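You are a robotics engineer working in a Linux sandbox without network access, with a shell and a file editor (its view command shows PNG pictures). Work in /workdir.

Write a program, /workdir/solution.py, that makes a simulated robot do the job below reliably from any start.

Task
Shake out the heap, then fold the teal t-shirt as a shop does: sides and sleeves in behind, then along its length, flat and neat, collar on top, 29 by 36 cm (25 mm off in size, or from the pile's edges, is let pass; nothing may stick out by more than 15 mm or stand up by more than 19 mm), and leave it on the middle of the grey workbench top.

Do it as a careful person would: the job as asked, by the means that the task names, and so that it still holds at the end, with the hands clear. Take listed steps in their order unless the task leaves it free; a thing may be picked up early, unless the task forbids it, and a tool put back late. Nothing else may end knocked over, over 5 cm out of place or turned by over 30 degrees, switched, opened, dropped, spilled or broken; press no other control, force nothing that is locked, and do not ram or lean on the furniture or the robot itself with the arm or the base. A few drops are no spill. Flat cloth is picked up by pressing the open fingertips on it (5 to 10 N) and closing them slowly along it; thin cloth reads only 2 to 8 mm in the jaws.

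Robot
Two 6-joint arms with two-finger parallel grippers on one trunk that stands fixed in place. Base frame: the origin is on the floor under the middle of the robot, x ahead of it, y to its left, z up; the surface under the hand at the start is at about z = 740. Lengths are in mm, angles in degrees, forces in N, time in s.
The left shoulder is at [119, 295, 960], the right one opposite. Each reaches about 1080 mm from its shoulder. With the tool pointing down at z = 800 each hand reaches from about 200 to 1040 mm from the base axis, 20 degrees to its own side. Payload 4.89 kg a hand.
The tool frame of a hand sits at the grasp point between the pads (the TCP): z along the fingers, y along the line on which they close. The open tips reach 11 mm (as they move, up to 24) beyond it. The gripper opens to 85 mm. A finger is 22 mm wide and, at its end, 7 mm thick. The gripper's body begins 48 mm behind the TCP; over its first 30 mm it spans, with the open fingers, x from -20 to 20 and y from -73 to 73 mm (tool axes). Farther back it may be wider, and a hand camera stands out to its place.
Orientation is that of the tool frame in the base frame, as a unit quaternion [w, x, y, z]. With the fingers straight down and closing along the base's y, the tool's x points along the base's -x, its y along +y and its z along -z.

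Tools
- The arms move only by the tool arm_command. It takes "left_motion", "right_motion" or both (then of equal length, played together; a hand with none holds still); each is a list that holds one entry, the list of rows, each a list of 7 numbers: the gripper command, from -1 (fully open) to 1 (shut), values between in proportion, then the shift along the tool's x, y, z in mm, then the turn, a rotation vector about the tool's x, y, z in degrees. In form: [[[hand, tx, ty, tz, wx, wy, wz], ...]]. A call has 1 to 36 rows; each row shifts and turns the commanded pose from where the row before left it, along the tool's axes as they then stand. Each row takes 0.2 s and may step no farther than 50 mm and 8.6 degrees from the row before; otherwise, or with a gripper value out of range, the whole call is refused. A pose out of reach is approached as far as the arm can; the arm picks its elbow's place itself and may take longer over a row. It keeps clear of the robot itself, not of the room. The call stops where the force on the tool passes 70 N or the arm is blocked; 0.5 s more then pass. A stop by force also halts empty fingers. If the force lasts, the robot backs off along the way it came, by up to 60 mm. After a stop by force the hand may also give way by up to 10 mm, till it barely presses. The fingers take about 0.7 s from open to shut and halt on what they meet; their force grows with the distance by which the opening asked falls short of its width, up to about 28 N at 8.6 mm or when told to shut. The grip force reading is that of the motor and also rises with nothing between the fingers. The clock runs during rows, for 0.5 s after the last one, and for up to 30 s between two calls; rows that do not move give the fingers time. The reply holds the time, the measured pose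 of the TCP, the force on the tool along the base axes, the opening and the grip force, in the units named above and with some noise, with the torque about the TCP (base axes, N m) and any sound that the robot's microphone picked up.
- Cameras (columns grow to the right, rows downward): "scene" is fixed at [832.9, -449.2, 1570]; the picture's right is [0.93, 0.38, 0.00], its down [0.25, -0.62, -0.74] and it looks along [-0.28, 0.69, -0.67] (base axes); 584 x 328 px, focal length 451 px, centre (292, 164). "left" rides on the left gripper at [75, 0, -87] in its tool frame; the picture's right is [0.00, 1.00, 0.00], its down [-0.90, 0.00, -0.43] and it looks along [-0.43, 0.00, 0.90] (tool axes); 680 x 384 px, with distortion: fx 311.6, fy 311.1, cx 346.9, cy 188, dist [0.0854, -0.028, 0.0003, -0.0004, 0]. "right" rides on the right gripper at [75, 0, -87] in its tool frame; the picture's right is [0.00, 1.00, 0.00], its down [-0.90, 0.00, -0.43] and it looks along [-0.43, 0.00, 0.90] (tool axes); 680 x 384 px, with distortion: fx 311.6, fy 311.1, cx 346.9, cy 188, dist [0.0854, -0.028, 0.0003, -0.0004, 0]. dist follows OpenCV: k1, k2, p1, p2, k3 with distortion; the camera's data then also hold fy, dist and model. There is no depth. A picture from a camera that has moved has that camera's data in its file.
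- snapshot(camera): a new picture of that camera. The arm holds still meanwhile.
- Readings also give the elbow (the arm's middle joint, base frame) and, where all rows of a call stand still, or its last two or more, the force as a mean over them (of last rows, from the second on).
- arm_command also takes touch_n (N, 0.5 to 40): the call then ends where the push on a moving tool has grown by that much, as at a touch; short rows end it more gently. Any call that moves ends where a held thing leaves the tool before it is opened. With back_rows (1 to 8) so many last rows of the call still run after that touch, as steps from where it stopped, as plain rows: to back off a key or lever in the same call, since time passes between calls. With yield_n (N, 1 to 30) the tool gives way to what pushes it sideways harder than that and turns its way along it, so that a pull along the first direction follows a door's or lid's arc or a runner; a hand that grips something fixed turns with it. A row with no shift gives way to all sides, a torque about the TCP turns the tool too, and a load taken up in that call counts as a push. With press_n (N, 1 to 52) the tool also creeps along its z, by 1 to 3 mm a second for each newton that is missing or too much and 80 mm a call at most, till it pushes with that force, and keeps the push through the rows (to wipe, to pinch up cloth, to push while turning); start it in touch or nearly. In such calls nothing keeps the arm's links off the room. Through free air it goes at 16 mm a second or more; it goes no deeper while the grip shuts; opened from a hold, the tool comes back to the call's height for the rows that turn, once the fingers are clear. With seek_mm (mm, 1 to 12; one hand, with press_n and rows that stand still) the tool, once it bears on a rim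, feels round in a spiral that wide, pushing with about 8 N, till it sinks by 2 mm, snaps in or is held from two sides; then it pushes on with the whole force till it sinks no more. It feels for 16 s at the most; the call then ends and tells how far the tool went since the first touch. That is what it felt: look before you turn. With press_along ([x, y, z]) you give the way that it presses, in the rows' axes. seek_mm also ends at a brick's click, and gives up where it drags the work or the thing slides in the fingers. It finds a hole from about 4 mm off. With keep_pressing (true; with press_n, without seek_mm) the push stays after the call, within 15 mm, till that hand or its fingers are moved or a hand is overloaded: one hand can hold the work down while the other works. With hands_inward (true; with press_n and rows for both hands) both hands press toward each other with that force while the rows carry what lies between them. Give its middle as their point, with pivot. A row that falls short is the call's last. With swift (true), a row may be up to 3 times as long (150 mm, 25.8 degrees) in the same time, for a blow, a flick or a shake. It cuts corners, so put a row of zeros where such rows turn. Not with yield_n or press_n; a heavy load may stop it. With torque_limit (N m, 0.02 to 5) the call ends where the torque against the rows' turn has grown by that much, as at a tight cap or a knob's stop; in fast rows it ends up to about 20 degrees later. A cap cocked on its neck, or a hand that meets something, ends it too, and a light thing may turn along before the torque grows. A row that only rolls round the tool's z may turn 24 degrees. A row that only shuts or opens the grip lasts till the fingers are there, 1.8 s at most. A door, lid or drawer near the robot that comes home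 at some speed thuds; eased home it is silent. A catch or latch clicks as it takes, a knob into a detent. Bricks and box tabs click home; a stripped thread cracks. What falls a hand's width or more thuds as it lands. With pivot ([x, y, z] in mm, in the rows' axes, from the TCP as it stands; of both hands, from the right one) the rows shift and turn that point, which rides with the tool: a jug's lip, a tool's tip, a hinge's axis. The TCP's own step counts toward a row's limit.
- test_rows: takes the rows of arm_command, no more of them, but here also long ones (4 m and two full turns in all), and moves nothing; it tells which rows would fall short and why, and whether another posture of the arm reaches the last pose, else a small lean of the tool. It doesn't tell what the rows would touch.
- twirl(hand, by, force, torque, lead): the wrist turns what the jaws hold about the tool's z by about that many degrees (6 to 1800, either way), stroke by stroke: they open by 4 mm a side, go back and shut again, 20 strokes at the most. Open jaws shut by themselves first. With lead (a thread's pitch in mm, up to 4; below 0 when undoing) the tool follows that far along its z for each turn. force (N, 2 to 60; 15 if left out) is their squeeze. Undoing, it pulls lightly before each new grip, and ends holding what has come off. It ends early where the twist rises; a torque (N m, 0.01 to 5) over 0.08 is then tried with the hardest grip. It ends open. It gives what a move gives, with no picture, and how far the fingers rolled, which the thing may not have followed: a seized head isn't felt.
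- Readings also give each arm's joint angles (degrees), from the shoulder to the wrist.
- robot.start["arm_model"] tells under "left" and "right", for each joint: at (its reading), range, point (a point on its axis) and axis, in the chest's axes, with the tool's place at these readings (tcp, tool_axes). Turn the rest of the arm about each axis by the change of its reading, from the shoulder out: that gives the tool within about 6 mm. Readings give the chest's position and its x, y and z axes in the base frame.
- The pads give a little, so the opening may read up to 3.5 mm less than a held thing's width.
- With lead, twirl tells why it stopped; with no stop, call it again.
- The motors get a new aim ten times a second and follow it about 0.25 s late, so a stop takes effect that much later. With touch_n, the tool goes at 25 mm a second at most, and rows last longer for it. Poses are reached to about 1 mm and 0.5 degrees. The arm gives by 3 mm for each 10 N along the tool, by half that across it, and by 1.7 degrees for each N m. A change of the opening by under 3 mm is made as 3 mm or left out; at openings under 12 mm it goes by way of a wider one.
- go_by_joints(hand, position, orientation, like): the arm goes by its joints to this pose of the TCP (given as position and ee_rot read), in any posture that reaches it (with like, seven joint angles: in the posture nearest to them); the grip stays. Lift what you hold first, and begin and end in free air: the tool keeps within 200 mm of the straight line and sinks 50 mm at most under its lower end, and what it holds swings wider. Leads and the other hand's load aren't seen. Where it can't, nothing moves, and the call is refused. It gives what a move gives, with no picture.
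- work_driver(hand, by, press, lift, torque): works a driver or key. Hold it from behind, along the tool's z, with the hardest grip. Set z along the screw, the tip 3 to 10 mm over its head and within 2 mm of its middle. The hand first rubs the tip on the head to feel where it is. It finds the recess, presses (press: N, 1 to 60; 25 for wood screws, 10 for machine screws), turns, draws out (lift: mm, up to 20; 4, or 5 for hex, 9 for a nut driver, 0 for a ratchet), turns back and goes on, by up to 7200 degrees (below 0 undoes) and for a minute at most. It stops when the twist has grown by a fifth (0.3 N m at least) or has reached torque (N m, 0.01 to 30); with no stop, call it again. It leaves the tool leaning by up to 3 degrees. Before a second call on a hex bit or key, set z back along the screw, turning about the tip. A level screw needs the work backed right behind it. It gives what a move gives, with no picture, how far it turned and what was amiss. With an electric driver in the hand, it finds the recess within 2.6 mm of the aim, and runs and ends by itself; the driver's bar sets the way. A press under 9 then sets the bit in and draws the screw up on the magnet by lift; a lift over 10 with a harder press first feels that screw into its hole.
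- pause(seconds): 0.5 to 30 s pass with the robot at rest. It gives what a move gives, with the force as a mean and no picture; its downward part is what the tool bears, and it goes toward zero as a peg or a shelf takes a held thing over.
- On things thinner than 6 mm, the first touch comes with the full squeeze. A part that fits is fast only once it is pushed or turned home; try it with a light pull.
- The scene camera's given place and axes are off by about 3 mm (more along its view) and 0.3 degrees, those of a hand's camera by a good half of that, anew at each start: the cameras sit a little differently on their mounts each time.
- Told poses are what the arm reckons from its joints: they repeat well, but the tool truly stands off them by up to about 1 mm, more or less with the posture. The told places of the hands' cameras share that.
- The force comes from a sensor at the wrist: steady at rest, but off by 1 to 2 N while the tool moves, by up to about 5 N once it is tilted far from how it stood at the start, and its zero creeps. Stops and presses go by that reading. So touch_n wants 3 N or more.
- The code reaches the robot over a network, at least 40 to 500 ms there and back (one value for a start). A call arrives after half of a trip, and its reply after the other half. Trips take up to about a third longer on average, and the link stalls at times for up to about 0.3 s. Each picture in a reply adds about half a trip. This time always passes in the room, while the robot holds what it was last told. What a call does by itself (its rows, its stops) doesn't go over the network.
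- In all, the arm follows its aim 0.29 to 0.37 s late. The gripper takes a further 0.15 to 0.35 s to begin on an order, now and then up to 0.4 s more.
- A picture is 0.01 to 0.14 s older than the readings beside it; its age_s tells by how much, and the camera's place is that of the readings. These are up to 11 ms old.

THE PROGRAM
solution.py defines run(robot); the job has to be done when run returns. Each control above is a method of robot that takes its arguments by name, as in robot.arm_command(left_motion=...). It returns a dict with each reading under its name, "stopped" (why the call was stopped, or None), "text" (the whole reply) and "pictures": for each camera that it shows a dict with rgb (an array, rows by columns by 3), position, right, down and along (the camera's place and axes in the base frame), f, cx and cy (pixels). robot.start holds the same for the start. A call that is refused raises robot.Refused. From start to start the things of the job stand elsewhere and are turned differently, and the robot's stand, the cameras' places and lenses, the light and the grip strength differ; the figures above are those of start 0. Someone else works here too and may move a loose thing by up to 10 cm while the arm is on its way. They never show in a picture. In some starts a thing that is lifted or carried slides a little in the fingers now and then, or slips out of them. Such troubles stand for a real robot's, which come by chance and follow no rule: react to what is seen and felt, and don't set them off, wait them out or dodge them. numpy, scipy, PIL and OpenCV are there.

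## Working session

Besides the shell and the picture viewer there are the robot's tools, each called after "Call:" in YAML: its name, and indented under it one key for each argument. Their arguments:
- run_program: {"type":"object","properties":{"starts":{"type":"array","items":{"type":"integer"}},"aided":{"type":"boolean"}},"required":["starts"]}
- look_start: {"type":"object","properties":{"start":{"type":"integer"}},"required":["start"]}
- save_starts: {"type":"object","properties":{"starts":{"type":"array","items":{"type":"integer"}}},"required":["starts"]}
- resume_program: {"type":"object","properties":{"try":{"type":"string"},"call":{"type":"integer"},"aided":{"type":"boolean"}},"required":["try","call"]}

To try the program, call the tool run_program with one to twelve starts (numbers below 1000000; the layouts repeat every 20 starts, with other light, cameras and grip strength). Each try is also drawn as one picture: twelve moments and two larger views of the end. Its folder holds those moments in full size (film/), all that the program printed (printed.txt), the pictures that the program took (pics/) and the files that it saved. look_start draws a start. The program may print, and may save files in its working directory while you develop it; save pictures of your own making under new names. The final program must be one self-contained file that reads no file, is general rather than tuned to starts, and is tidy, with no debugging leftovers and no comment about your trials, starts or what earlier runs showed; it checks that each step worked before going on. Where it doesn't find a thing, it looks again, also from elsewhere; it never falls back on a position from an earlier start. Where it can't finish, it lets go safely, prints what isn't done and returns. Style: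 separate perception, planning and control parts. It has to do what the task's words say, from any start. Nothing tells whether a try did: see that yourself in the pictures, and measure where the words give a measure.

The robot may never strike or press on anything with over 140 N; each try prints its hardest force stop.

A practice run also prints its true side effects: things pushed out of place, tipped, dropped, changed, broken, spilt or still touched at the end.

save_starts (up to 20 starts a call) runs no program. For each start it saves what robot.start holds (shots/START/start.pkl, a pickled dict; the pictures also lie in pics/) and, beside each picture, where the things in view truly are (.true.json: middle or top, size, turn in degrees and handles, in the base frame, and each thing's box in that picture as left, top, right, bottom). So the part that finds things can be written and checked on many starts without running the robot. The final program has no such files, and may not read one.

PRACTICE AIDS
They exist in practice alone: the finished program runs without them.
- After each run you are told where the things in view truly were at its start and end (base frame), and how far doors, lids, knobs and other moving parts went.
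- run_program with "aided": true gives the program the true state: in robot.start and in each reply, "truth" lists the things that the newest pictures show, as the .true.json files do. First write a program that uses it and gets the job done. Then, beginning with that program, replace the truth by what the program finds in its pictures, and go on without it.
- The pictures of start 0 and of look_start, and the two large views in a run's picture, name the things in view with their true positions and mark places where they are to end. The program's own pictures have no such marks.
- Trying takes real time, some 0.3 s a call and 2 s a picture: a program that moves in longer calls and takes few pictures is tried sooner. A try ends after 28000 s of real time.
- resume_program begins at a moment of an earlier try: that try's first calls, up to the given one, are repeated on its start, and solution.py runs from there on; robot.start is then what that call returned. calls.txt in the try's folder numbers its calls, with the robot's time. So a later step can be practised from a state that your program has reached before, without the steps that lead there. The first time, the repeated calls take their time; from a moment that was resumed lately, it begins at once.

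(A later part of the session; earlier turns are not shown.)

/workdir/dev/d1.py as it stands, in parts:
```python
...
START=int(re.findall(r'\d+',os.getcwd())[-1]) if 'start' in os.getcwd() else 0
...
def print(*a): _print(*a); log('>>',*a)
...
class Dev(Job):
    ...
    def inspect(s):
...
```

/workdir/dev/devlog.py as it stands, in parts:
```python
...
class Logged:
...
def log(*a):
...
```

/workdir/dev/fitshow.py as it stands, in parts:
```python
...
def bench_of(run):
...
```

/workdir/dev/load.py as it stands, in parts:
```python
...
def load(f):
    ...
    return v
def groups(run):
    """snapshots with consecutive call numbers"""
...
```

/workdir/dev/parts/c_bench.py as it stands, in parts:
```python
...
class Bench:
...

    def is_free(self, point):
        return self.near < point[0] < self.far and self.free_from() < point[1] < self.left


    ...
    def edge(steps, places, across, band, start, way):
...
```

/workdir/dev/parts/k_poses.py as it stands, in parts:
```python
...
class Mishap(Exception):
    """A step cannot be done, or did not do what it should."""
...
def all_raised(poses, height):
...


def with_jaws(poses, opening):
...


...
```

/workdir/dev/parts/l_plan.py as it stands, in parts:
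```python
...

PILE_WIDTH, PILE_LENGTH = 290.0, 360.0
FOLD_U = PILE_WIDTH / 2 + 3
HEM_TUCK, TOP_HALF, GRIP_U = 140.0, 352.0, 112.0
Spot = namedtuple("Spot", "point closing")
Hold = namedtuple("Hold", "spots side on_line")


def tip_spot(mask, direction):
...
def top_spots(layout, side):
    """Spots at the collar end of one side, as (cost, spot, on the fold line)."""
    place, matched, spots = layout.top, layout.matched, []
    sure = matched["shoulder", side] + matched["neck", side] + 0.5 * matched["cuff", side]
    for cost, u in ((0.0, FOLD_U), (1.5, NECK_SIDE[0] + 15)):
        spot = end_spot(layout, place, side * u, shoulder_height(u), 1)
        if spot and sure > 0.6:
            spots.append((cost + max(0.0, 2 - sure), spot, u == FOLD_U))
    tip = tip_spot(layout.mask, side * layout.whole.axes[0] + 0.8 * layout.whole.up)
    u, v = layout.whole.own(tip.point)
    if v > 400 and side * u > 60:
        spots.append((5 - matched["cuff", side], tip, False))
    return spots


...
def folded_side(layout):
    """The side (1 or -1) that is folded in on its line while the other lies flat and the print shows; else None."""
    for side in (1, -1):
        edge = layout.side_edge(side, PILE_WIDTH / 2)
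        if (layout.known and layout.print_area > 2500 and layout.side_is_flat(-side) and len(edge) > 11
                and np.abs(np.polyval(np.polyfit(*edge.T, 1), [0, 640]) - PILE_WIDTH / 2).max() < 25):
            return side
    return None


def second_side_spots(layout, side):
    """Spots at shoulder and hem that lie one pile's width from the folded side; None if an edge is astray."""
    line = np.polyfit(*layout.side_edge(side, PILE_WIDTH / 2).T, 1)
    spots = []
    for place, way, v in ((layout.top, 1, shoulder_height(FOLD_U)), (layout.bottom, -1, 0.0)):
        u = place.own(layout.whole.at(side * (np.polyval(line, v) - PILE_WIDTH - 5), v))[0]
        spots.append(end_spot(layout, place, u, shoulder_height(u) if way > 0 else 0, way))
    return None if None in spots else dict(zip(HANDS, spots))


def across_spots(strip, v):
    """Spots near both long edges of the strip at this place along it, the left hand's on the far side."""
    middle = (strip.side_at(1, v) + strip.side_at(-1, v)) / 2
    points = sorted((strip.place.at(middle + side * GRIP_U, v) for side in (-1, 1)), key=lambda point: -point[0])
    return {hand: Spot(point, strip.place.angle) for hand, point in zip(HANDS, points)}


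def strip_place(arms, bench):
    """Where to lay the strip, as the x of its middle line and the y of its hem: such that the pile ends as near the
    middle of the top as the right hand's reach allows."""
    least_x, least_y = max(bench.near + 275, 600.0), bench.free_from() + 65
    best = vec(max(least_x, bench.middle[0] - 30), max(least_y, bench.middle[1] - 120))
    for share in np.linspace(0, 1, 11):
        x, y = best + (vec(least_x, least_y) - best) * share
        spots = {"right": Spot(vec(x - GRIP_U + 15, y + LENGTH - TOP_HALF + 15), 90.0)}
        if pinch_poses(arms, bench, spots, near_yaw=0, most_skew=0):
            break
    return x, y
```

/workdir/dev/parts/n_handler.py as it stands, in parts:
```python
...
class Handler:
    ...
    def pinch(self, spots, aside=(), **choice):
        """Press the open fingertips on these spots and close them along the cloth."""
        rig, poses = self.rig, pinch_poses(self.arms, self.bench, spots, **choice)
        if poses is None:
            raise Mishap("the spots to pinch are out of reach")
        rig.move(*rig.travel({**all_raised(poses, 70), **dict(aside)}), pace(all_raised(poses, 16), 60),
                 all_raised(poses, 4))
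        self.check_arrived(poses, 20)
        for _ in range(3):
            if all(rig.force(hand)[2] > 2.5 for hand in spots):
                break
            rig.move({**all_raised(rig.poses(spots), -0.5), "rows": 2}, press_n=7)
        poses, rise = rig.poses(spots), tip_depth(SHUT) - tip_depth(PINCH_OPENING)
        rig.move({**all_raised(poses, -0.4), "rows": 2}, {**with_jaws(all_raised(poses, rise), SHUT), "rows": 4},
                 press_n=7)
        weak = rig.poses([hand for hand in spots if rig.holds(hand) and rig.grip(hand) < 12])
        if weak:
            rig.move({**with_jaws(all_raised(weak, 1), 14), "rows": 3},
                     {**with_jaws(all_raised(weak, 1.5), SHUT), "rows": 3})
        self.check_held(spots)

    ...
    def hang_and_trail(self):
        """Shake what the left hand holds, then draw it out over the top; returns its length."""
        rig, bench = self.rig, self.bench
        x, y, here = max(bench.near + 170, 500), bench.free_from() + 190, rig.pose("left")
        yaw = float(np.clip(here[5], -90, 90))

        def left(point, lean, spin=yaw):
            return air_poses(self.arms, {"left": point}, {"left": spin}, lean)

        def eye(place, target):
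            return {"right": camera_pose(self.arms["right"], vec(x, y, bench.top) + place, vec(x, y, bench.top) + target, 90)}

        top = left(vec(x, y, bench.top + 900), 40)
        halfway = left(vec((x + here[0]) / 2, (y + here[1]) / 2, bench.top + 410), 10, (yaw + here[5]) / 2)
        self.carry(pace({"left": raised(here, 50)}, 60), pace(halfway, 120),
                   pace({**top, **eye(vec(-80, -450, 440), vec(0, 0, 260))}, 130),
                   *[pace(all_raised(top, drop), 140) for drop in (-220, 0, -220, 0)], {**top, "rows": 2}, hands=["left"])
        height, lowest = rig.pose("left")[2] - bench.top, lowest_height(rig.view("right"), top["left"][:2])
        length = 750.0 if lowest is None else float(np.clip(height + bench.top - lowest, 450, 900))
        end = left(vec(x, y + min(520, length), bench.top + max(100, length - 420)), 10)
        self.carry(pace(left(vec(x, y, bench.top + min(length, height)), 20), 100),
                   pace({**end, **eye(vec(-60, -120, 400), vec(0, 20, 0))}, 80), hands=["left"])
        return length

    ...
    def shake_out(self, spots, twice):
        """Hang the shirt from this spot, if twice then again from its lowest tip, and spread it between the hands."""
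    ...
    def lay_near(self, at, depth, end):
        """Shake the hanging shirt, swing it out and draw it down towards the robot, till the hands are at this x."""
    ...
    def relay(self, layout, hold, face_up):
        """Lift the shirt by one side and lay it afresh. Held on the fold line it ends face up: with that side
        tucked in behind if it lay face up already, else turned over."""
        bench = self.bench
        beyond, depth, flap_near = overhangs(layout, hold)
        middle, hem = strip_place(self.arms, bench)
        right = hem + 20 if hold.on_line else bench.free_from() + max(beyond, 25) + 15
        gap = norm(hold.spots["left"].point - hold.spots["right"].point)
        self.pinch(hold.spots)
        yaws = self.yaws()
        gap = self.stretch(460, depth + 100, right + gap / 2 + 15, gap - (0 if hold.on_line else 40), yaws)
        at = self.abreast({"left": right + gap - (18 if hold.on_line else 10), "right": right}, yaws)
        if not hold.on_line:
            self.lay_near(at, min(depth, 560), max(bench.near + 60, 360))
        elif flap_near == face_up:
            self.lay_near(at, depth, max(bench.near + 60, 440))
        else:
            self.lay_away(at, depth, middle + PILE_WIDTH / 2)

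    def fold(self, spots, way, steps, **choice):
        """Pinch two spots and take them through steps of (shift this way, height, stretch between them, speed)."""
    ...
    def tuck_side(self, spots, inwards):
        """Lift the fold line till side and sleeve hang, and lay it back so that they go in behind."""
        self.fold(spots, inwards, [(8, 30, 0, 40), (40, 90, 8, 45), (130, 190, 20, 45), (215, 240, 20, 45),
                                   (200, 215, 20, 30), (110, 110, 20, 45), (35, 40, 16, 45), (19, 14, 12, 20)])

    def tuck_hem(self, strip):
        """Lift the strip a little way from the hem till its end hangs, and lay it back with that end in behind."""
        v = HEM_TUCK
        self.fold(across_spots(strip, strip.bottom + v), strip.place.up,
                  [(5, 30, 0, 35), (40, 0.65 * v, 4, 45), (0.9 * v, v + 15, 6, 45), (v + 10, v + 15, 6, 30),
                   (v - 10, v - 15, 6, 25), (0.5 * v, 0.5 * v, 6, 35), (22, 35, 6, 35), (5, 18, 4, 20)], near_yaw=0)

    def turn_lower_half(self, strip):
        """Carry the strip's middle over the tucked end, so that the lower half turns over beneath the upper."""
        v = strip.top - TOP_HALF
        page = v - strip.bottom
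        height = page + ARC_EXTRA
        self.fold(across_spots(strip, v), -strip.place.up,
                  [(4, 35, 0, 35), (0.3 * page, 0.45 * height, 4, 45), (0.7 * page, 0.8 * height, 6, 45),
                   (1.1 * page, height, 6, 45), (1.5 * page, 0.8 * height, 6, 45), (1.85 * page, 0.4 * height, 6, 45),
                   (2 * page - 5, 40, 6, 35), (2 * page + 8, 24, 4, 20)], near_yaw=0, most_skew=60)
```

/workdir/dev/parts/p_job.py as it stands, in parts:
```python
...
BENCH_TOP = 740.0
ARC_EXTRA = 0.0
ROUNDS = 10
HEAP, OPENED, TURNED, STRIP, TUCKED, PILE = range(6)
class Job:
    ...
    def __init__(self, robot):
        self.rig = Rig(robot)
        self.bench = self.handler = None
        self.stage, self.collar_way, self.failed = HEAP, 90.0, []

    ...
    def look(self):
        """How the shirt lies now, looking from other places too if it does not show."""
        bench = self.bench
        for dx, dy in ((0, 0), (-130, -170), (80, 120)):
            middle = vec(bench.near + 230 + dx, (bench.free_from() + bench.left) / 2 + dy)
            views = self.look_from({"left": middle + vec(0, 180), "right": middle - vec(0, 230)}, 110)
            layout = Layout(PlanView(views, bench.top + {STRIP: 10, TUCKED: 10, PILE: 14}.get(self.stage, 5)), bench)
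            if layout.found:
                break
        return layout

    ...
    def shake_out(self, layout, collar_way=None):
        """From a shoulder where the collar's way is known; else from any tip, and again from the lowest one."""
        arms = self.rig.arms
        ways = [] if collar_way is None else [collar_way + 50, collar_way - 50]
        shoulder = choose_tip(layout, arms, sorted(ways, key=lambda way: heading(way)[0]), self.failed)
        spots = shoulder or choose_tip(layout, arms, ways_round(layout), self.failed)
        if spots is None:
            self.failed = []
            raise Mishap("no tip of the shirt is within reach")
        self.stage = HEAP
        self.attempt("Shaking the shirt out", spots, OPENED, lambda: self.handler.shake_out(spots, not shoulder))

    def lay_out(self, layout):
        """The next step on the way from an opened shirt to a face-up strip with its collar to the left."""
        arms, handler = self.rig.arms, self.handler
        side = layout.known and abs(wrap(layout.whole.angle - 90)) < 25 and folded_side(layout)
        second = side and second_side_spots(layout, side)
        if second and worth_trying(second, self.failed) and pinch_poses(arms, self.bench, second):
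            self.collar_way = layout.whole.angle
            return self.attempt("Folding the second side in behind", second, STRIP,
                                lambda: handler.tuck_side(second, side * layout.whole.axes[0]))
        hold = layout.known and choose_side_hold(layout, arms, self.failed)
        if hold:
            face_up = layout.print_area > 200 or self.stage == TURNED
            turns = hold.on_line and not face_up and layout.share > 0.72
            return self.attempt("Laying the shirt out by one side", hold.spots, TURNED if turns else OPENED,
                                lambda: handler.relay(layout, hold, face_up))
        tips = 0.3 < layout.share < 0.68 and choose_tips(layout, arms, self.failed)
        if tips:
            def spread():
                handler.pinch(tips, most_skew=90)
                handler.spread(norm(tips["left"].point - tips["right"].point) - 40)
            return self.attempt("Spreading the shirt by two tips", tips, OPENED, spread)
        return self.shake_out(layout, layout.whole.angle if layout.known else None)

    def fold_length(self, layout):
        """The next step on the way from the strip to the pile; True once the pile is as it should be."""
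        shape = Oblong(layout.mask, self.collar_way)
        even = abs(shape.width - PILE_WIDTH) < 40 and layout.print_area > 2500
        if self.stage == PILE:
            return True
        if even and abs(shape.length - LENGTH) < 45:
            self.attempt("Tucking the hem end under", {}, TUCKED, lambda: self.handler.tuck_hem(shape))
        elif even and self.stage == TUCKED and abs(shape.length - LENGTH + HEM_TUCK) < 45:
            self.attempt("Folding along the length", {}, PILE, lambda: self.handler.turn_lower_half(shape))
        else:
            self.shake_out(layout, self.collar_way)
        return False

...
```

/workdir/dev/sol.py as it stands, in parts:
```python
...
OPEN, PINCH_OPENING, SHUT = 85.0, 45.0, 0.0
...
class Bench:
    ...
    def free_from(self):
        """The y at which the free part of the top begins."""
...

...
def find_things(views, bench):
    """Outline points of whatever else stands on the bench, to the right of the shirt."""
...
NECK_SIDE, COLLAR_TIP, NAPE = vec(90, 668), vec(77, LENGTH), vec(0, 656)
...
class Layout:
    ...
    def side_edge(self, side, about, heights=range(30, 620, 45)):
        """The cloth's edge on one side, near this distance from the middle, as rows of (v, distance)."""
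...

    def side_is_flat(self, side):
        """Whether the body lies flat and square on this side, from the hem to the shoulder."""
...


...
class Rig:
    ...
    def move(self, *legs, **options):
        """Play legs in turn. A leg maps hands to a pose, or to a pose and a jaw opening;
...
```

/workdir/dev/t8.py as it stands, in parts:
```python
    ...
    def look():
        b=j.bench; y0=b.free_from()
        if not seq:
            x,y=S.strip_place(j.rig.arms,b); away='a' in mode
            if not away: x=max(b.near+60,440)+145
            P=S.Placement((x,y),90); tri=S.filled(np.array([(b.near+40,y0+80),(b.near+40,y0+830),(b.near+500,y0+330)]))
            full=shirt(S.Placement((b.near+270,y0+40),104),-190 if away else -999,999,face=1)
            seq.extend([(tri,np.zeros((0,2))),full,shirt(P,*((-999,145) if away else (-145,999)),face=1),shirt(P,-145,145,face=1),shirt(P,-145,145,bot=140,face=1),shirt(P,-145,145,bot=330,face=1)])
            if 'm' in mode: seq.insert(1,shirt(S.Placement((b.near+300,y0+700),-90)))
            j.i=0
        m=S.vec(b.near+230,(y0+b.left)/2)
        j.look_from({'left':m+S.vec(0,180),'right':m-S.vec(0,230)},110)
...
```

```bash
cd /workdir/dev; for k in 0 1 2 14; do echo == $k; grep -hE "^(>>|LOOK|HOLD)" ../runs/019_start$k/log.txt | cut -c1-150 | grep -v "^>> Laying" | head -14; done; cat > t14.py <<'E'
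from fitshow import *
for run in sorted(glob.glob('/workdir/runs/019*')+glob.glob('/workdir/runs/011*')):
    b=bench_of(run); out=[]
    for g in [g for g in groups(run) if len(g)>=3]:
        vs=[load(f) for f in g]; t=find_things(vs,b); out.append((int(t[:,1].max()) if len(t) else None))
    tr=[t for t in pickle.load(open(g[-1],'rb'))['truth'] if 'basket' in t['name']]
    print(run[-11:],int(b.free_from()),out,tr and (tr[0]['centre'],tr[0]['yaw']))
E
python t14.py
```

```text
== 0
>> Shaking the shirt out
LOOK share 0.36 score 402 rival 278 angle 7 print 0 hem 0.0/0.0 side 0.0/0.0 cuff 0.1/0.2 shoulder 1.0/0.3 neck 1.0/0.6
>> Spreading the shirt by two tips
LOOK share 0.54 score 813 rival 468 angle 115 print 0 hem 0.7/1.0 side 0.0/1.0 cuff 0.0/1.0 shoulder 0.0/0.8 neck 0.0/0.0
HOLD 1 True {'left': [171.0, 630.0], 'right': [156.0, 30.0]} face up False [ 40. 535.   0.] [600. 110.]
LOOK share 0.71 score 1106 rival 665 angle 96 print 0 hem 0.6/1.0 side 0.0/1.0 cuff 0.0/0.9 shoulder 0.0/0.9 neck 0.4/1.0
HOLD 1 True {'left': [138.0, 620.0], 'right': [141.0, 16.0]} face up False [ 17. 505.   0.] [600. 110.]
LOOK share 0.77 score 1681 rival 875 angle 89 print 1400 hem 0.6/1.0 side 0.0/1.0 cuff 0.0/1.0 shoulder 0.2/1.0 neck 1.0/1.0
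HOLD 1 True {'left': [148.0, 623.0], 'right': [148.0, 19.0]} face up True [ 20. 515.   0.] [600. 110.]
LOOK share 0.81 score 1599 rival 731 angle 90 print 5912 hem 1.0/0.7 side 1.0/0.0 cuff 0.7/0.0 shoulder 0.9/0.3 neck 1.0/1.0
>> Folding the second side in behind
LOOK share 0.55 score 936 rival 595 angle 88 print 5256 hem 0.3/1.0 side 0.0/1.0 cuff 0.0/0.0 shoulder 0.0/0.1 neck 0.7/0.8
>> Tucking the hem end under
LOOK share 0.44 score 638 rival 548 angle 92 print 5206 hem 0.3/1.0 side 0.0/1.0 cuff 0.0/0.0 shoulder 0.0/0.4 neck 0.1/0.6
== 1
>> Shaking the shirt out
LOOK share 0.63 score 1141 rival 687 angle 35 print 4056 hem 0.0/0.3 side 0.0/1.0 cuff 0.0/0.9 shoulder 0.6/0.9 neck 1.0/1.0
HOLD 1 False {'left': [140.0, 615.0], 'right': [218.0, 45.0]} face up True [ 47. 516.   0.] [606. 100.]
LOOK share 0.80 score 1223 rival 572 angle 96 print 62 hem 0.8/1.0 side 0.0/1.0 cuff 0.0/1.0 shoulder 0.3/1.0 neck 1.0/1.0
HOLD 1 True {'left': [149.0, 616.0], 'right': [156.0, 41.0]} face up False [ 42. 517.   0.] [606. 100.]
LOOK share 0.78 score 1636 rival 900 angle 91 print 1062 hem 0.6/1.0 side 0.0/1.0 cuff 0.0/1.0 shoulder 0.2/1.0 neck 1.0/1.0
HOLD 1 True {'left': [147.0, 627.0], 'right': [145.0, 16.0]} face up True [ 17. 514.   0.] [606. 100.]
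LOOK share 0.81 score 1458 rival 703 angle 91 print 5675 hem 1.0/0.7 side 0.9/0.0 cuff 1.0/0.0 shoulder 0.7/0.3 neck 1.0/1.0
>> Folding the second side in behind
LOOK share 0.55 score 901 rival 627 angle 91 print 5619 hem 0.3/1.0 side 0.0/1.0 cuff 0.0/0.0 shoulder 0.0/0.2 neck 0.2/0.6
>> Tucking the hem end under
LOOK share 0.45 score 592 rival 574 angle 90 print 5788 hem 1.0/0.3 side 1.0/0.0 cuff 0.0/0.0 shoulder 0.4/0.0 neck 1.0/0.1
>> Folding along the length
LOOK share 0.32 score 638 rival 562 angle 326 print 4912 hem 0.0/0.0 side 0.3/0.0 cuff 0.5/0.0 shoulder 0.8/0.0 neck 0.7/0.0
== 2
>> Shaking the shirt out
LOOK share 0.43 score 525 rival 436 angle 304 print 0 hem 0.2/0.0 side 1.0/0.0 cuff 0.9/0.0 shoulder 1.0/0.2 neck 1.0/0.2
>> Spreading the shirt by two tips
>> That did not work: the right hand holds no cloth
LOOK share 0.24 score 452 rival 391 angle 287 print 0 hem 0.8/1.0 side 0.3/0.2 cuff 0.0/0.0 shoulder 0.0/0.0 neck 0.0/0.0
>> Shaking the shirt out
LOOK share 0.60 score 780 rival 198 angle 30 print 0 hem 0.0/0.1 side 0.0/0.5 cuff 0.1/1.0 shoulder 1.0/1.0 neck 1.0/1.0
HOLD 1 False {'left': [147.0, 616.0], 'right': [315.0, 181.0]} face up False [110. 582.   0.] [661. -12.]
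LOOK share 0.80 score 1260 rival 564 angle 99 print 2775 hem 0.8/0.9 side 0.2/0.5 cuff 0.0/1.0 shoulder 0.3/1.0 neck 1.0/1.0
HOLD 1 True {'left': [130.0, 605.0], 'right': [154.0, 26.0]} face up True [ 30. 501.   0.] [661. -12.]
LOOK share 0.80 score 1642 rival 812 angle 91 print 5300 hem 1.0/0.7 side 1.0/0.0 cuff 1.0/0.0 shoulder 1.0/0.3 neck 1.0/1.0
>> Folding the second side in behind
LOOK share 0.53 score 922 rival 626 angle 90 print 4675 hem 0.2/1.0 side 0.0/1.0 cuff 0.0/0.0 shoulder 0.0/0.1 neck 0.5/0.8
>> Tucking the hem end under
== 14
>> Shaking the shirt out
LOOK share 0.63 score 943 rival 304 angle 44 print 0 hem 0.0/0.2 side 0.0/1.0 cuff 0.0/1.0 shoulder 0.8/1.0 neck 1.0/1.0
HOLD 1 False {'left': [150.0, 623.0], 'right': [183.0, 42.0]} face up False [ 45. 522.   0.] [669. 152.]
LOOK share 0.78 score 1438 rival 700 angle 94 print 2475 hem 0.7/1.0 side 0.0/1.0 cuff 0.0/0.8 shoulder 0.2/0.9 neck 1.0/1.0
HOLD 1 True {'left': [147.0, 615.0], 'right': [147.0, 32.0]} face up True [ 32. 514.   0.] [669. 152.]
LOOK share 0.78 score 1498 rival 698 angle 91 print 4706 hem 1.0/0.7 side 1.0/0.0 cuff 0.2/0.0 shoulder 0.7/0.2 neck 1.0/1.0
>> Folding the second side in behind
LOOK share 0.55 score 871 rival 589 angle 93 print 4319 hem 1.0/0.2 side 1.0/0.0 cuff 0.0/0.0 shoulder 0.3/0.0 neck 1.0/0.2
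>> Tucking the hem end under
LOOK share 0.44 score 642 rival 550 angle 92 print 4806 hem 0.2/1.0 side 0.0/1.0 cuff 0.0/0.0 shoulder 0.0/0.7 neck 0.0/0.8
>> Folding along the length
LOOK share 0.31 score 530 rival 528 angle 92 print 4738 hem 0.4/1.0 side 0.0/1.0 cuff 0.0/0.0 shoulder 0.0/0.0 neck 0.0/0.0
>> None
011_start13 -105 [-105, -97, -107, -107, -107] []
011_start14 87 [85, 102, 92, 95, 87, 45, 100] []
011_start16 60 [60, 65, 70, 70, 32, 40, 70] []
011_start18 -80 [-80, -77, -77, -77, -90, -107, -100, -75, -92] []
011_start20 42 [42, 50, 47, 47, 50, 47] []
/011_start7 -92 [-95] []
/019_start0 45 [45, 52, 52, 52, 52, 50, 52, 55, 52] []
/019_start1 -5 [-5, 0, 0, 0, 0, 0, 2, -10] []
019_start14 87 [87, 100, 100, 102, 100, 100, 50] []
/019_start2 -137 [-137, -145, -125, -142, -127, -125, -127, -145, -125] []
/019_start3 22 [22, 32, 35, 35, 35, 35, 35, 37, 37, 35, 35] []
/019_start4 17 [17, 30, 25, 20, 22, 20, 27, 22, 25, 22, 25] []
```

```bash
cd /workdir/dev; python - <<'E'
import re
def sub(f,a,b,n=1):
    p='parts/'+f; s=open(p).read(); assert s.count(a)>=1,(f,a); open(p,'w').write(s.replace(a,b) if n==0 else s.replace(a,b,n))
sub('l_plan.py','''PILE_WIDTH, PILE_LENGTH = 290.0, 360.0
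FOLD_U = PILE_WIDTH / 2 + 3
HEM_TUCK, TOP_HALF, GRIP_U = 140.0, 352.0, 112.0
''','''PILE_WIDTH, PILE_LENGTH = 290.0, 360.0
STRIP_WIDTH = 278.0                     # the strip spreads a little under the fold along its length
FOLD_BULGE = 17.0                       # a fold's edge comes to lie this far outside the line that was pinched
FOLD_U = STRIP_WIDTH / 2 - FOLD_BULGE
HEM_TUCK, TOP_HALF, TURN_HEIGHT = 140.0, 346.0, 270.0
TUCK_GRIP, TURN_GRIP = 85.0, 90.0       # from the strip's middle line to each hand
''')
sub('l_plan.py','''        edge = layout.side_edge(side, PILE_WIDTH / 2)
        if (layout.known and layout.print_area > 2500 and layout.side_is_flat(-side) and len(edge) > 11
                and np.abs(np.polyval(np.polyfit(*edge.T, 1), [0, 640]) - PILE_WIDTH / 2).max() < 25):''','''        edge = layout.side_edge(side, STRIP_WIDTH / 2)
        if (layout.known and layout.print_area > 2500 and layout.side_is_flat(-side) and len(edge) > 11
                and np.abs(np.polyval(np.polyfit(*edge.T, 1), [0, 640]) - STRIP_WIDTH / 2).max() < 26):''')
sub('l_plan.py','''one pile's width from the folded side; None if an edge is astray."""
    line = np.polyfit(*layout.side_edge(side, PILE_WIDTH / 2).T, 1)''','''one strip's width from the folded side; None if an edge is astray."""
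    line = np.polyfit(*layout.side_edge(side, STRIP_WIDTH / 2).T, 1)''')
sub('l_plan.py','(np.polyval(line, v) - PILE_WIDTH - 5)','(np.polyval(line, v) - STRIP_WIDTH + FOLD_BULGE)')
sub('l_plan.py','def across_spots(strip, v):\n    """Spots near both long edges of the strip at this place along it','def across_spots(strip, v, grip):\n    """Spots on both sides of the strip\'s middle line at this place along it')
sub('l_plan.py','middle + side * GRIP_U','middle + side * grip')
sub('l_plan.py','x - GRIP_U + 15','x - TURN_GRIP + 15')
sub('l_plan.py','for cost, u in ((0.0, FOLD_U), (1.5, NECK_SIDE[0] + 15)):','for cost, u in ((0.0, FOLD_U), (1.5, NECK_SIDE[0] + 5), (1.5, FOLD_U + 45)):')
sub('n_handler.py','length = 750.0 if lowest is None','length = 480.0 if lowest is None')
sub('n_handler.py','self.lay_near(at, depth, max(bench.near + 60, 440))','self.lay_near(at, depth, max(bench.near + 75, 475))')
sub('n_handler.py','middle + PILE_WIDTH / 2','middle + FOLD_U')
sub('n_handler.py','(110, 110, 20, 45), (35, 40, 16, 45), (19, 14, 12, 20)])','(110, 110, 20, 45), (25, 40, 16, 45), (-5, 14, 12, 20)])')
s=open('parts/n_handler.py').read()
i=s.index('    def tuck_hem')
s=s[:i]+'''    def tuck_hem(self, strip):
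        """Lift the strip a little way from the hem till its end hangs, and lay it back with that end in behind."""
        v = HEM_TUCK
        self.fold(across_spots(strip, strip.bottom + v, TUCK_GRIP), strip.place.up,
                  [(5, 30, 0, 35), (40, 0.65 * v, 0, 45), (0.9 * v, v + 15, 0, 45), (v + 10, v + 15, 0, 30),
                   (v - 10, v - 15, 0, 25), (0.5 * v, 0.5 * v, 0, 35), (20, 35, 0, 35), (0, 18, 0, 20)], near_yaw=0)

    def turn_lower_half(self, strip):
        """Lift the strip's middle till both halves hang with their ends on the top, and lay it down beyond the tucked
        end, so that the lower half turns over beneath the upper."""
        v = strip.top - TOP_HALF
        end, high = 2 * (v - strip.bottom), TURN_HEIGHT
        peak = end - 0.85 * high
        self.fold(across_spots(strip, v, TURN_GRIP), -strip.place.up,
                  [(4, 35, 0, 35), (0.25 * peak, 0.45 * high, 0, 45), (0.6 * peak, 0.85 * high, 0, 45), (peak, high, 0, 35),
                   (end - 160, 200, 0, 35), (end - 90, 130, 0, 45), (end - 35, 70, 0, 45), (end - 10, 40, 0, 35),
                   (end + 5, 24, 0, 20)], near_yaw=0, most_skew=60)
'''
s=s.replace('''        rig.move({**all_raised(poses, -0.4), "rows": 2}, {**with_jaws(all_raised(poses, rise), SHUT), "rows": 4},
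                 press_n=7)
''','''        stopped = rig.move({**all_raised(poses, -0.4), "rows": 2},
                           {**with_jaws(all_raised(poses, rise), SHUT), "rows": 4}, press_n=7)
        if stopped:
            raise Mishap(stopped)
''')
open('parts/n_handler.py','w').write(s)
sub('c_bench.py','''    def is_free(self, point):''','''    def note_things(self, things):
        """Take these outline points for the things on the bench, if they now stand farther in than was known."""
        if things[:, 1].max(initial=-np.inf) > self.free_from() + 30:
            self.things = things

    def is_free(self, point):''')
sub('p_job.py','ARC_EXTRA = 0.0\n','')
sub('p_job.py','self.stage, self.collar_way, self.failed = HEAP, 90.0, []','self.stage, self.collar_way, self.failed, self.poor_lays = HEAP, 90.0, [], 0')
sub('p_job.py','''            if layout.found:
                break
        return layout''','''            bench.note_things(find_things(views, bench))
            if layout.found:
                break
        return layout''')
sub('p_job.py','        self.stage = HEAP\n','        self.stage, self.poor_lays = HEAP, 0\n')
sub('p_job.py','''        arms, handler = self.rig.arms, self.handler
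        side =''','''        arms, handler = self.rig.arms, self.handler
        self.poor_lays += layout.share < 0.68
        if self.poor_lays > 3:
            return self.shake_out(layout)
        side =''')
sub('p_job.py','abs(shape.width - PILE_WIDTH) < 40','abs(shape.width - STRIP_WIDTH) < 40')
E
cat > d2.py <<'E'
VAR={5:dict(),6:dict(TURN_HEIGHT=240),7:dict(TURN_HEIGHT=295),9:dict(TUCK_GRIP=70,TURN_GRIP=75),10:dict(TUCK_GRIP=95,TURN_GRIP=105),12:dict(TUCK_GRIP=75)}
def run(robot):
    globals().update(VAR.get(START,{})); log(VAR.get(START))
    s=Dev(Logged(robot)); print(s.run())
    if s.stage==PILE: s.inspect()
E
python build.py d1.py d2.py; sed -i 's/shirt(P,\*((-999,145) if away else (-145,999)),face=1),shirt(P,-145,145,face=1),shirt(P,-145,145,bot=140,face=1),shirt(P,-145,145,bot=330,face=1)/shirt(P,*((-999,139) if away else (-139,999)),face=1),shirt(P,-139,139,face=1),shirt(P,-139,139,bot=140,face=1),shirt(P,-145,145,bot=330,face=1)/; s/x=max(b.near+60,440)+145/x=max(b.near+75,475)+122/' t8.py; time python t8.py 14:a 4: 16:a 13: 7:a 2>&1 | cut -c1-200; cat fake.py | head -60
```

```text
== start 14:a
Shaking the shirt out
Laying the shirt out by one side
Laying the shirt out by one side
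Folding the second side in behind
Tucking the hem end under
ARMS CLOSE [167, 169, 168, 170, 172, 174, 178, 179, 183, 184, 177, 173, 170, 157, 102, 64, 40, 26, 9, 22, 22, 22] {'left': [743.0, 323.0, 877.0, 3.0, 0.0, 18.0], 'right': [584.0, 283.0, 833.0, 10.0, 0
Folding along the length
None
time 142.20000000000005
== start 4:
Shaking the shirt out
Laying the shirt out by one side
Laying the shirt out by one side
Folding the second side in behind
Tucking the hem end under
Folding along the length
None
time 143.00000000000006
== start 16:a
Shaking the shirt out
Spreading the shirt by two tips
Laying the shirt out by one side
Folding the second side in behind
Tucking the hem end under
ARMS CLOSE [156, 157, 156, 157, 158, 158, 160, 161, 161, 164, 169, 170, 171, 149, 96, 59, 37, 25, 9, 22, 22, 22] {'left': [703.0, 301.0, 877.0, 3.0, -0.0, 18.0], 'right': [544.0, 263.0, 833.0, 10.0, 0
Folding along the length
None
time 141.00000000000006
== start 13:
Shaking the shirt out
Laying the shirt out by one side
Laying the shirt out by one side
Folding the second side in behind
Tucking the hem end under
Folding along the length
None
time 139.80000000000004
== start 7:a
Shaking the shirt out
Laying the shirt out by one side
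Laying the shirt out by one side
Folding the second side in behind
Tucking the hem end under
Folding along the length
None
time 140.60000000000005
"""A kinematic stand-in for the robot: catches crashes and bad rows before a real run."""
import pickle,numpy as np,sys,os,glob
from scipy.spatial.transform import Rotation as Rot
sys.path.insert(0,'/workdir/dev')
import sol
class Fake:
    class Refused(Exception): pass
    def __init__(s,k,pics):
        s.start=pickle.load(open('/workdir/shots/%d/start.pkl'%k,'rb')); s.r={k:v for k,v in s.start.items() if k!='pictures'}
        s.arms={h:sol.Arm(h,s.start['arm_model'][h],np.array(s.start['chest position'])) for h in sol.HANDS}
        s.pics=pics; s.at={}; s.yaw={h:0 for h in sol.HANDS}
    def arm_command(s,**kw):
        r=dict(s.r); n=0; T={}
        for h in sol.HANDS:
            if h+'_motion' not in kw: continue
            rows=kw[h+'_motion'][0][:4 if 'touch_n' in kw else 99]; n=len(rows); assert 1<=n<=36
            p=np.array(r[h+'_position']); q=r[h+'_ee_rot']; R=Rot.from_quat([*q[1:],q[0]]); f=3 if kw.get('swift') else 1
            for i,row in enumerate(rows):
                assert np.linalg.norm(row[1:4])<=50*f and np.linalg.norm(row[4:])<=8.6*f and abs(row[0])<=1,(h,i,row)
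                p=p+R.apply(row[1:4]); R=R*Rot.from_rotvec(row[4:],degrees=True)
                l,y=sol.lean_and_yaw(R.as_matrix()); s.yaw[h]+=sol.wrap(y-s.yaw[h]); pose=sol.vec(*p,*l,s.yaw[h])
                T.setdefault(h,[]).append(pose)
                if not s.arms[h].reaches(pose,-3): print('UNREACHABLE',h,i,pose.round().tolist(),np.round(np.linalg.norm(s.arms[h].links(pose)[0]-s.arms[h].base)),np.round(s.arms[h].links(pose)[2:],2))
            q=R.as_quat(); r[h+'_position']=p.tolist(); r[h+'_ee_rot']=[q[3],*q[:3]]; r[h+'_width']=max(4,(1-row[0])*42.5); r[h+'_grasp_force']=30 if row[0]>0.95 else 0
            j=list(r[h+'_joint angles']); j[6]=s.arms[h].side*s.arms[h].links(pose)[2]; r[h+'_joint angles']=j
            r[h+'_wrist_force']=[0,0,7 if 'press_n' in kw else 0]
        for h in T: s.at[h]=T[h][-1]
        if len(s.at)==2:
            g=[sol.clearance(s.arms,{h:T[h][i] if h in T else s.at[h] for h in sol.HANDS}) for i in range(n)]
            if min(g)<15: print('ARMS CLOSE',np.round(g).astype(int).tolist(),{h:T[h][int(np.argmin(g))].round().tolist() for h in T})
        r['time']+=n*0.2+0.8; r['stopped']='touch' if 'touch_n' in kw else None; r['text']=''; s.r=r; return r
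    def pause(s,seconds): return s.r
    def snapshot(s,camera): return {'pictures':{camera:s.pics(camera)}}
real	0m22.191s
user	0m27.849s
sys	0m0.526s
```

Call:
run_program:
  starts: [5,6,7,9,10,12]
  aided: true

```text
start 5: the program ran to its end; ended at 294 s after 115 calls; force stops 0; side effects: none; picture: runs/020_start5/film.png
truly, at the start (base frame, mm): teal t-shirt middle [751.0, 105.0, 781.0], its own corners (two of the hem, then the upper outer ends) [[846.0, 117.0, 749.0], [743.0, 82.0, 741.0], [838.0, 212.0, 748.0], [826.0, 40.0, 741.0]], the middle of its top edge [645.0, 139.0, 744.0], 12% lying open
truly, at the end (base frame, mm): middle of the grey workbench top top [755.0, 110.0, 740.0], turned -90.0 degrees; teal t-shirt middle [770.0, 107.0, 757.0], its own corners (two of the hem, then the upper outer ends) [[637.0, 211.0, 742.0], [887.0, 186.0, 768.0], [742.0, 171.0, 752.0], [761.0, 185.0, 766.0]], the middle of its top edge [758.0, 276.0, 742.0], 30% lying open
Shaking the shirt out
Spreading the shirt by two tips
Shaking the shirt out
Laying the shirt out by one side
Laying the shirt out by one side
Folding the second side in behind
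Tucking the hem end under
Folding along the length
None

start 6: the program ran to its end; ended at 242 s after 103 calls; force stops 0; side effects: none; picture: runs/020_start6/film.png
truly, at the start (base frame, mm): teal t-shirt middle [639.0, 335.0, 781.0], its own corners (two of the hem, then the upper outer ends) [[544.0, 322.0, 749.0], [647.0, 357.0, 741.0], [553.0, 228.0, 748.0], [564.0, 399.0, 741.0]], the middle of its top edge [745.0, 301.0, 744.0], 12% lying open; washing basket middle [839.0, -122.0, 775.0], turned -157.0 degrees
truly, at the end (base frame, mm): middle of the grey workbench top top [655.0, 310.0, 740.0], turned -90.0 degrees; teal t-shirt middle [596.0, 489.0, 746.0], its own corners (two of the hem, then the upper outer ends) [[539.0, 123.0, 742.0], [640.0, 132.0, 742.0], [529.0, 672.0, 744.0], [671.0, 672.0, 745.0]], the middle of its top edge [583.0, 796.0, 742.0], 52% lying open
Shaking the shirt out
Laying the shirt out by one side
Laying the shirt out by one side
Laying the shirt out by one side
Folding the second side in behind
Tucking the hem end under
That did not work: the left hand fell short
Tucking the hem end under
That did not work: the left hand fell short
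Tucking the hem end under
That did not work: the left hand fell short
Tucking the hem end under
That did not work: the left hand fell short
Tucking the hem end under
That did not work: the left hand fell short
the shirt is not folded neatly

start 7: the program ran to its end; ended at 281 s after 106 calls; force stops 0; side effects: none; picture: runs/020_start7/film.png
truly, at the start (base frame, mm): teal t-shirt middle [689.0, 185.0, 781.0], its own corners (two of the hem, then the upper outer ends) [[594.0, 172.0, 749.0], [697.0, 207.0, 741.0], [603.0, 78.0, 748.0], [614.0, 249.0, 741.0]], the middle of its top edge [795.0, 150.0, 744.0], 12% lying open; washing basket middle [781.0, -268.0, 775.0], turned -165.0 degrees
truly, at the end (base frame, mm): middle of the grey workbench top top [705.0, 160.0, 740.0], turned -90.0 degrees; teal t-shirt middle [593.0, 122.0, 753.0], its own corners (two of the hem, then the upper outer ends) [[513.0, 264.0, 747.0], [672.0, 283.0, 741.0], [585.0, 197.0, 750.0], [585.0, 207.0, 746.0]], the middle of its top edge [599.0, 295.0, 742.0], 29% lying open
Shaking the shirt out
Laying the shirt out by one side
Laying the shirt out by one side
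Laying the shirt out by one side
Laying the shirt out by one side
Folding the second side in behind
Tucking the hem end under
Folding along the length
None

start 9: the program ran to its end; ended at 376 s after 124 calls; force stops 0; side effects: none; picture: runs/020_start9/film.png
truly, at the start (base frame, mm): teal t-shirt middle [749.0, 213.0, 786.0], its own corners (two of the hem, then the upper outer ends) [[847.0, 171.0, 742.0], [815.0, 189.0, 741.0], [845.0, 253.0, 770.0], [844.0, 239.0, 744.0]], the middle of its top edge [691.0, 235.0, 819.0], 12% lying open; washing basket middle [863.0, -173.0, 775.0], turned -171.0 degrees
truly, at the end (base frame, mm): middle of the grey workbench top top [755.0, 210.0, 740.0], turned -90.0 degrees; teal t-shirt middle [659.0, 152.0, 756.0], its own corners (two of the hem, then the upper outer ends) [[597.0, 259.0, 762.0], [717.0, 263.0, 742.0], [619.0, 253.0, 767.0], [680.0, 224.0, 760.0]], the middle of its top edge [652.0, 322.0, 743.0], 28% lying open
Shaking the shirt out
Spreading the shirt by two tips
That did not work: the right hand holds no cloth
Shaking the shirt out
Laying the shirt out by one side
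Laying the shirt out by one side
Folding the second side in behind
Tucking the hem end under
Folding along the length
None

start 10: the program ran to its end; ended at 304 s after 98 calls; force stops 0; side effects: none; picture: runs/020_start10/film.png
truly, at the start (base frame, mm): teal t-shirt middle [739.0, 185.0, 781.0], its own corners (two of the hem, then the upper outer ends) [[644.0, 172.0, 749.0], [747.0, 207.0, 741.0], [653.0, 77.0, 748.0], [664.0, 249.0, 741.0]], the middle of its top edge [845.0, 150.0, 744.0], 12% lying open
truly, at the end (base frame, mm): middle of the grey workbench top top [755.0, 160.0, 740.0], turned -90.0 degrees; teal t-shirt middle [742.0, 122.0, 753.0], its own corners (two of the hem, then the upper outer ends) [[686.0, 256.0, 748.0], [890.0, 240.0, 762.0], [753.0, 206.0, 746.0], [722.0, 224.0, 746.0]], the middle of its top edge [732.0, 296.0, 742.0], 31% lying open
Shaking the shirt out
Laying the shirt out by one side
Laying the shirt out by one side
Laying the shirt out by one side
Folding the second side in behind
Tucking the hem end under
Folding along the length
None

start 12: the program ran to its end; ended at 402 s after 155 calls; force stops 0; side effects: none; picture: runs/020_start12/film.png
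truly, at the start (base frame, mm): teal t-shirt middle [749.0, 313.0, 786.0], its own corners (two of the hem, then the upper outer ends) [[847.0, 271.0, 742.0], [815.0, 289.0, 741.0], [845.0, 353.0, 770.0], [844.0, 339.0, 744.0]], the middle of its top edge [691.0, 335.0, 819.0], 12% lying open; washing basket middle [758.0, -111.0, 775.0], turned 176.0 degrees
truly, at the end (base frame, mm): middle of the grey workbench top top [755.0, 310.0, 740.0], turned -90.0 degrees; teal t-shirt middle [628.0, 489.0, 743.0], its own corners (two of the hem, then the upper outer ends) [[717.0, 132.0, 742.0], [450.0, 139.0, 754.0], [375.0, 659.0, 672.0], [598.0, 662.0, 741.0]], the middle of its top edge [670.0, 796.0, 742.0], 74% lying open
Shaking the shirt out
Shaking the shirt out
Laying the shirt out by one side
Laying the shirt out by one side
Laying the shirt out by one side
That did not work: the left hand holds no cloth
Shaking the shirt out
Laying the shirt out by one side
Laying the shirt out by one side
Laying the shirt out by one side
Laying the shirt out by one side
the shirt is not folded neatly
```

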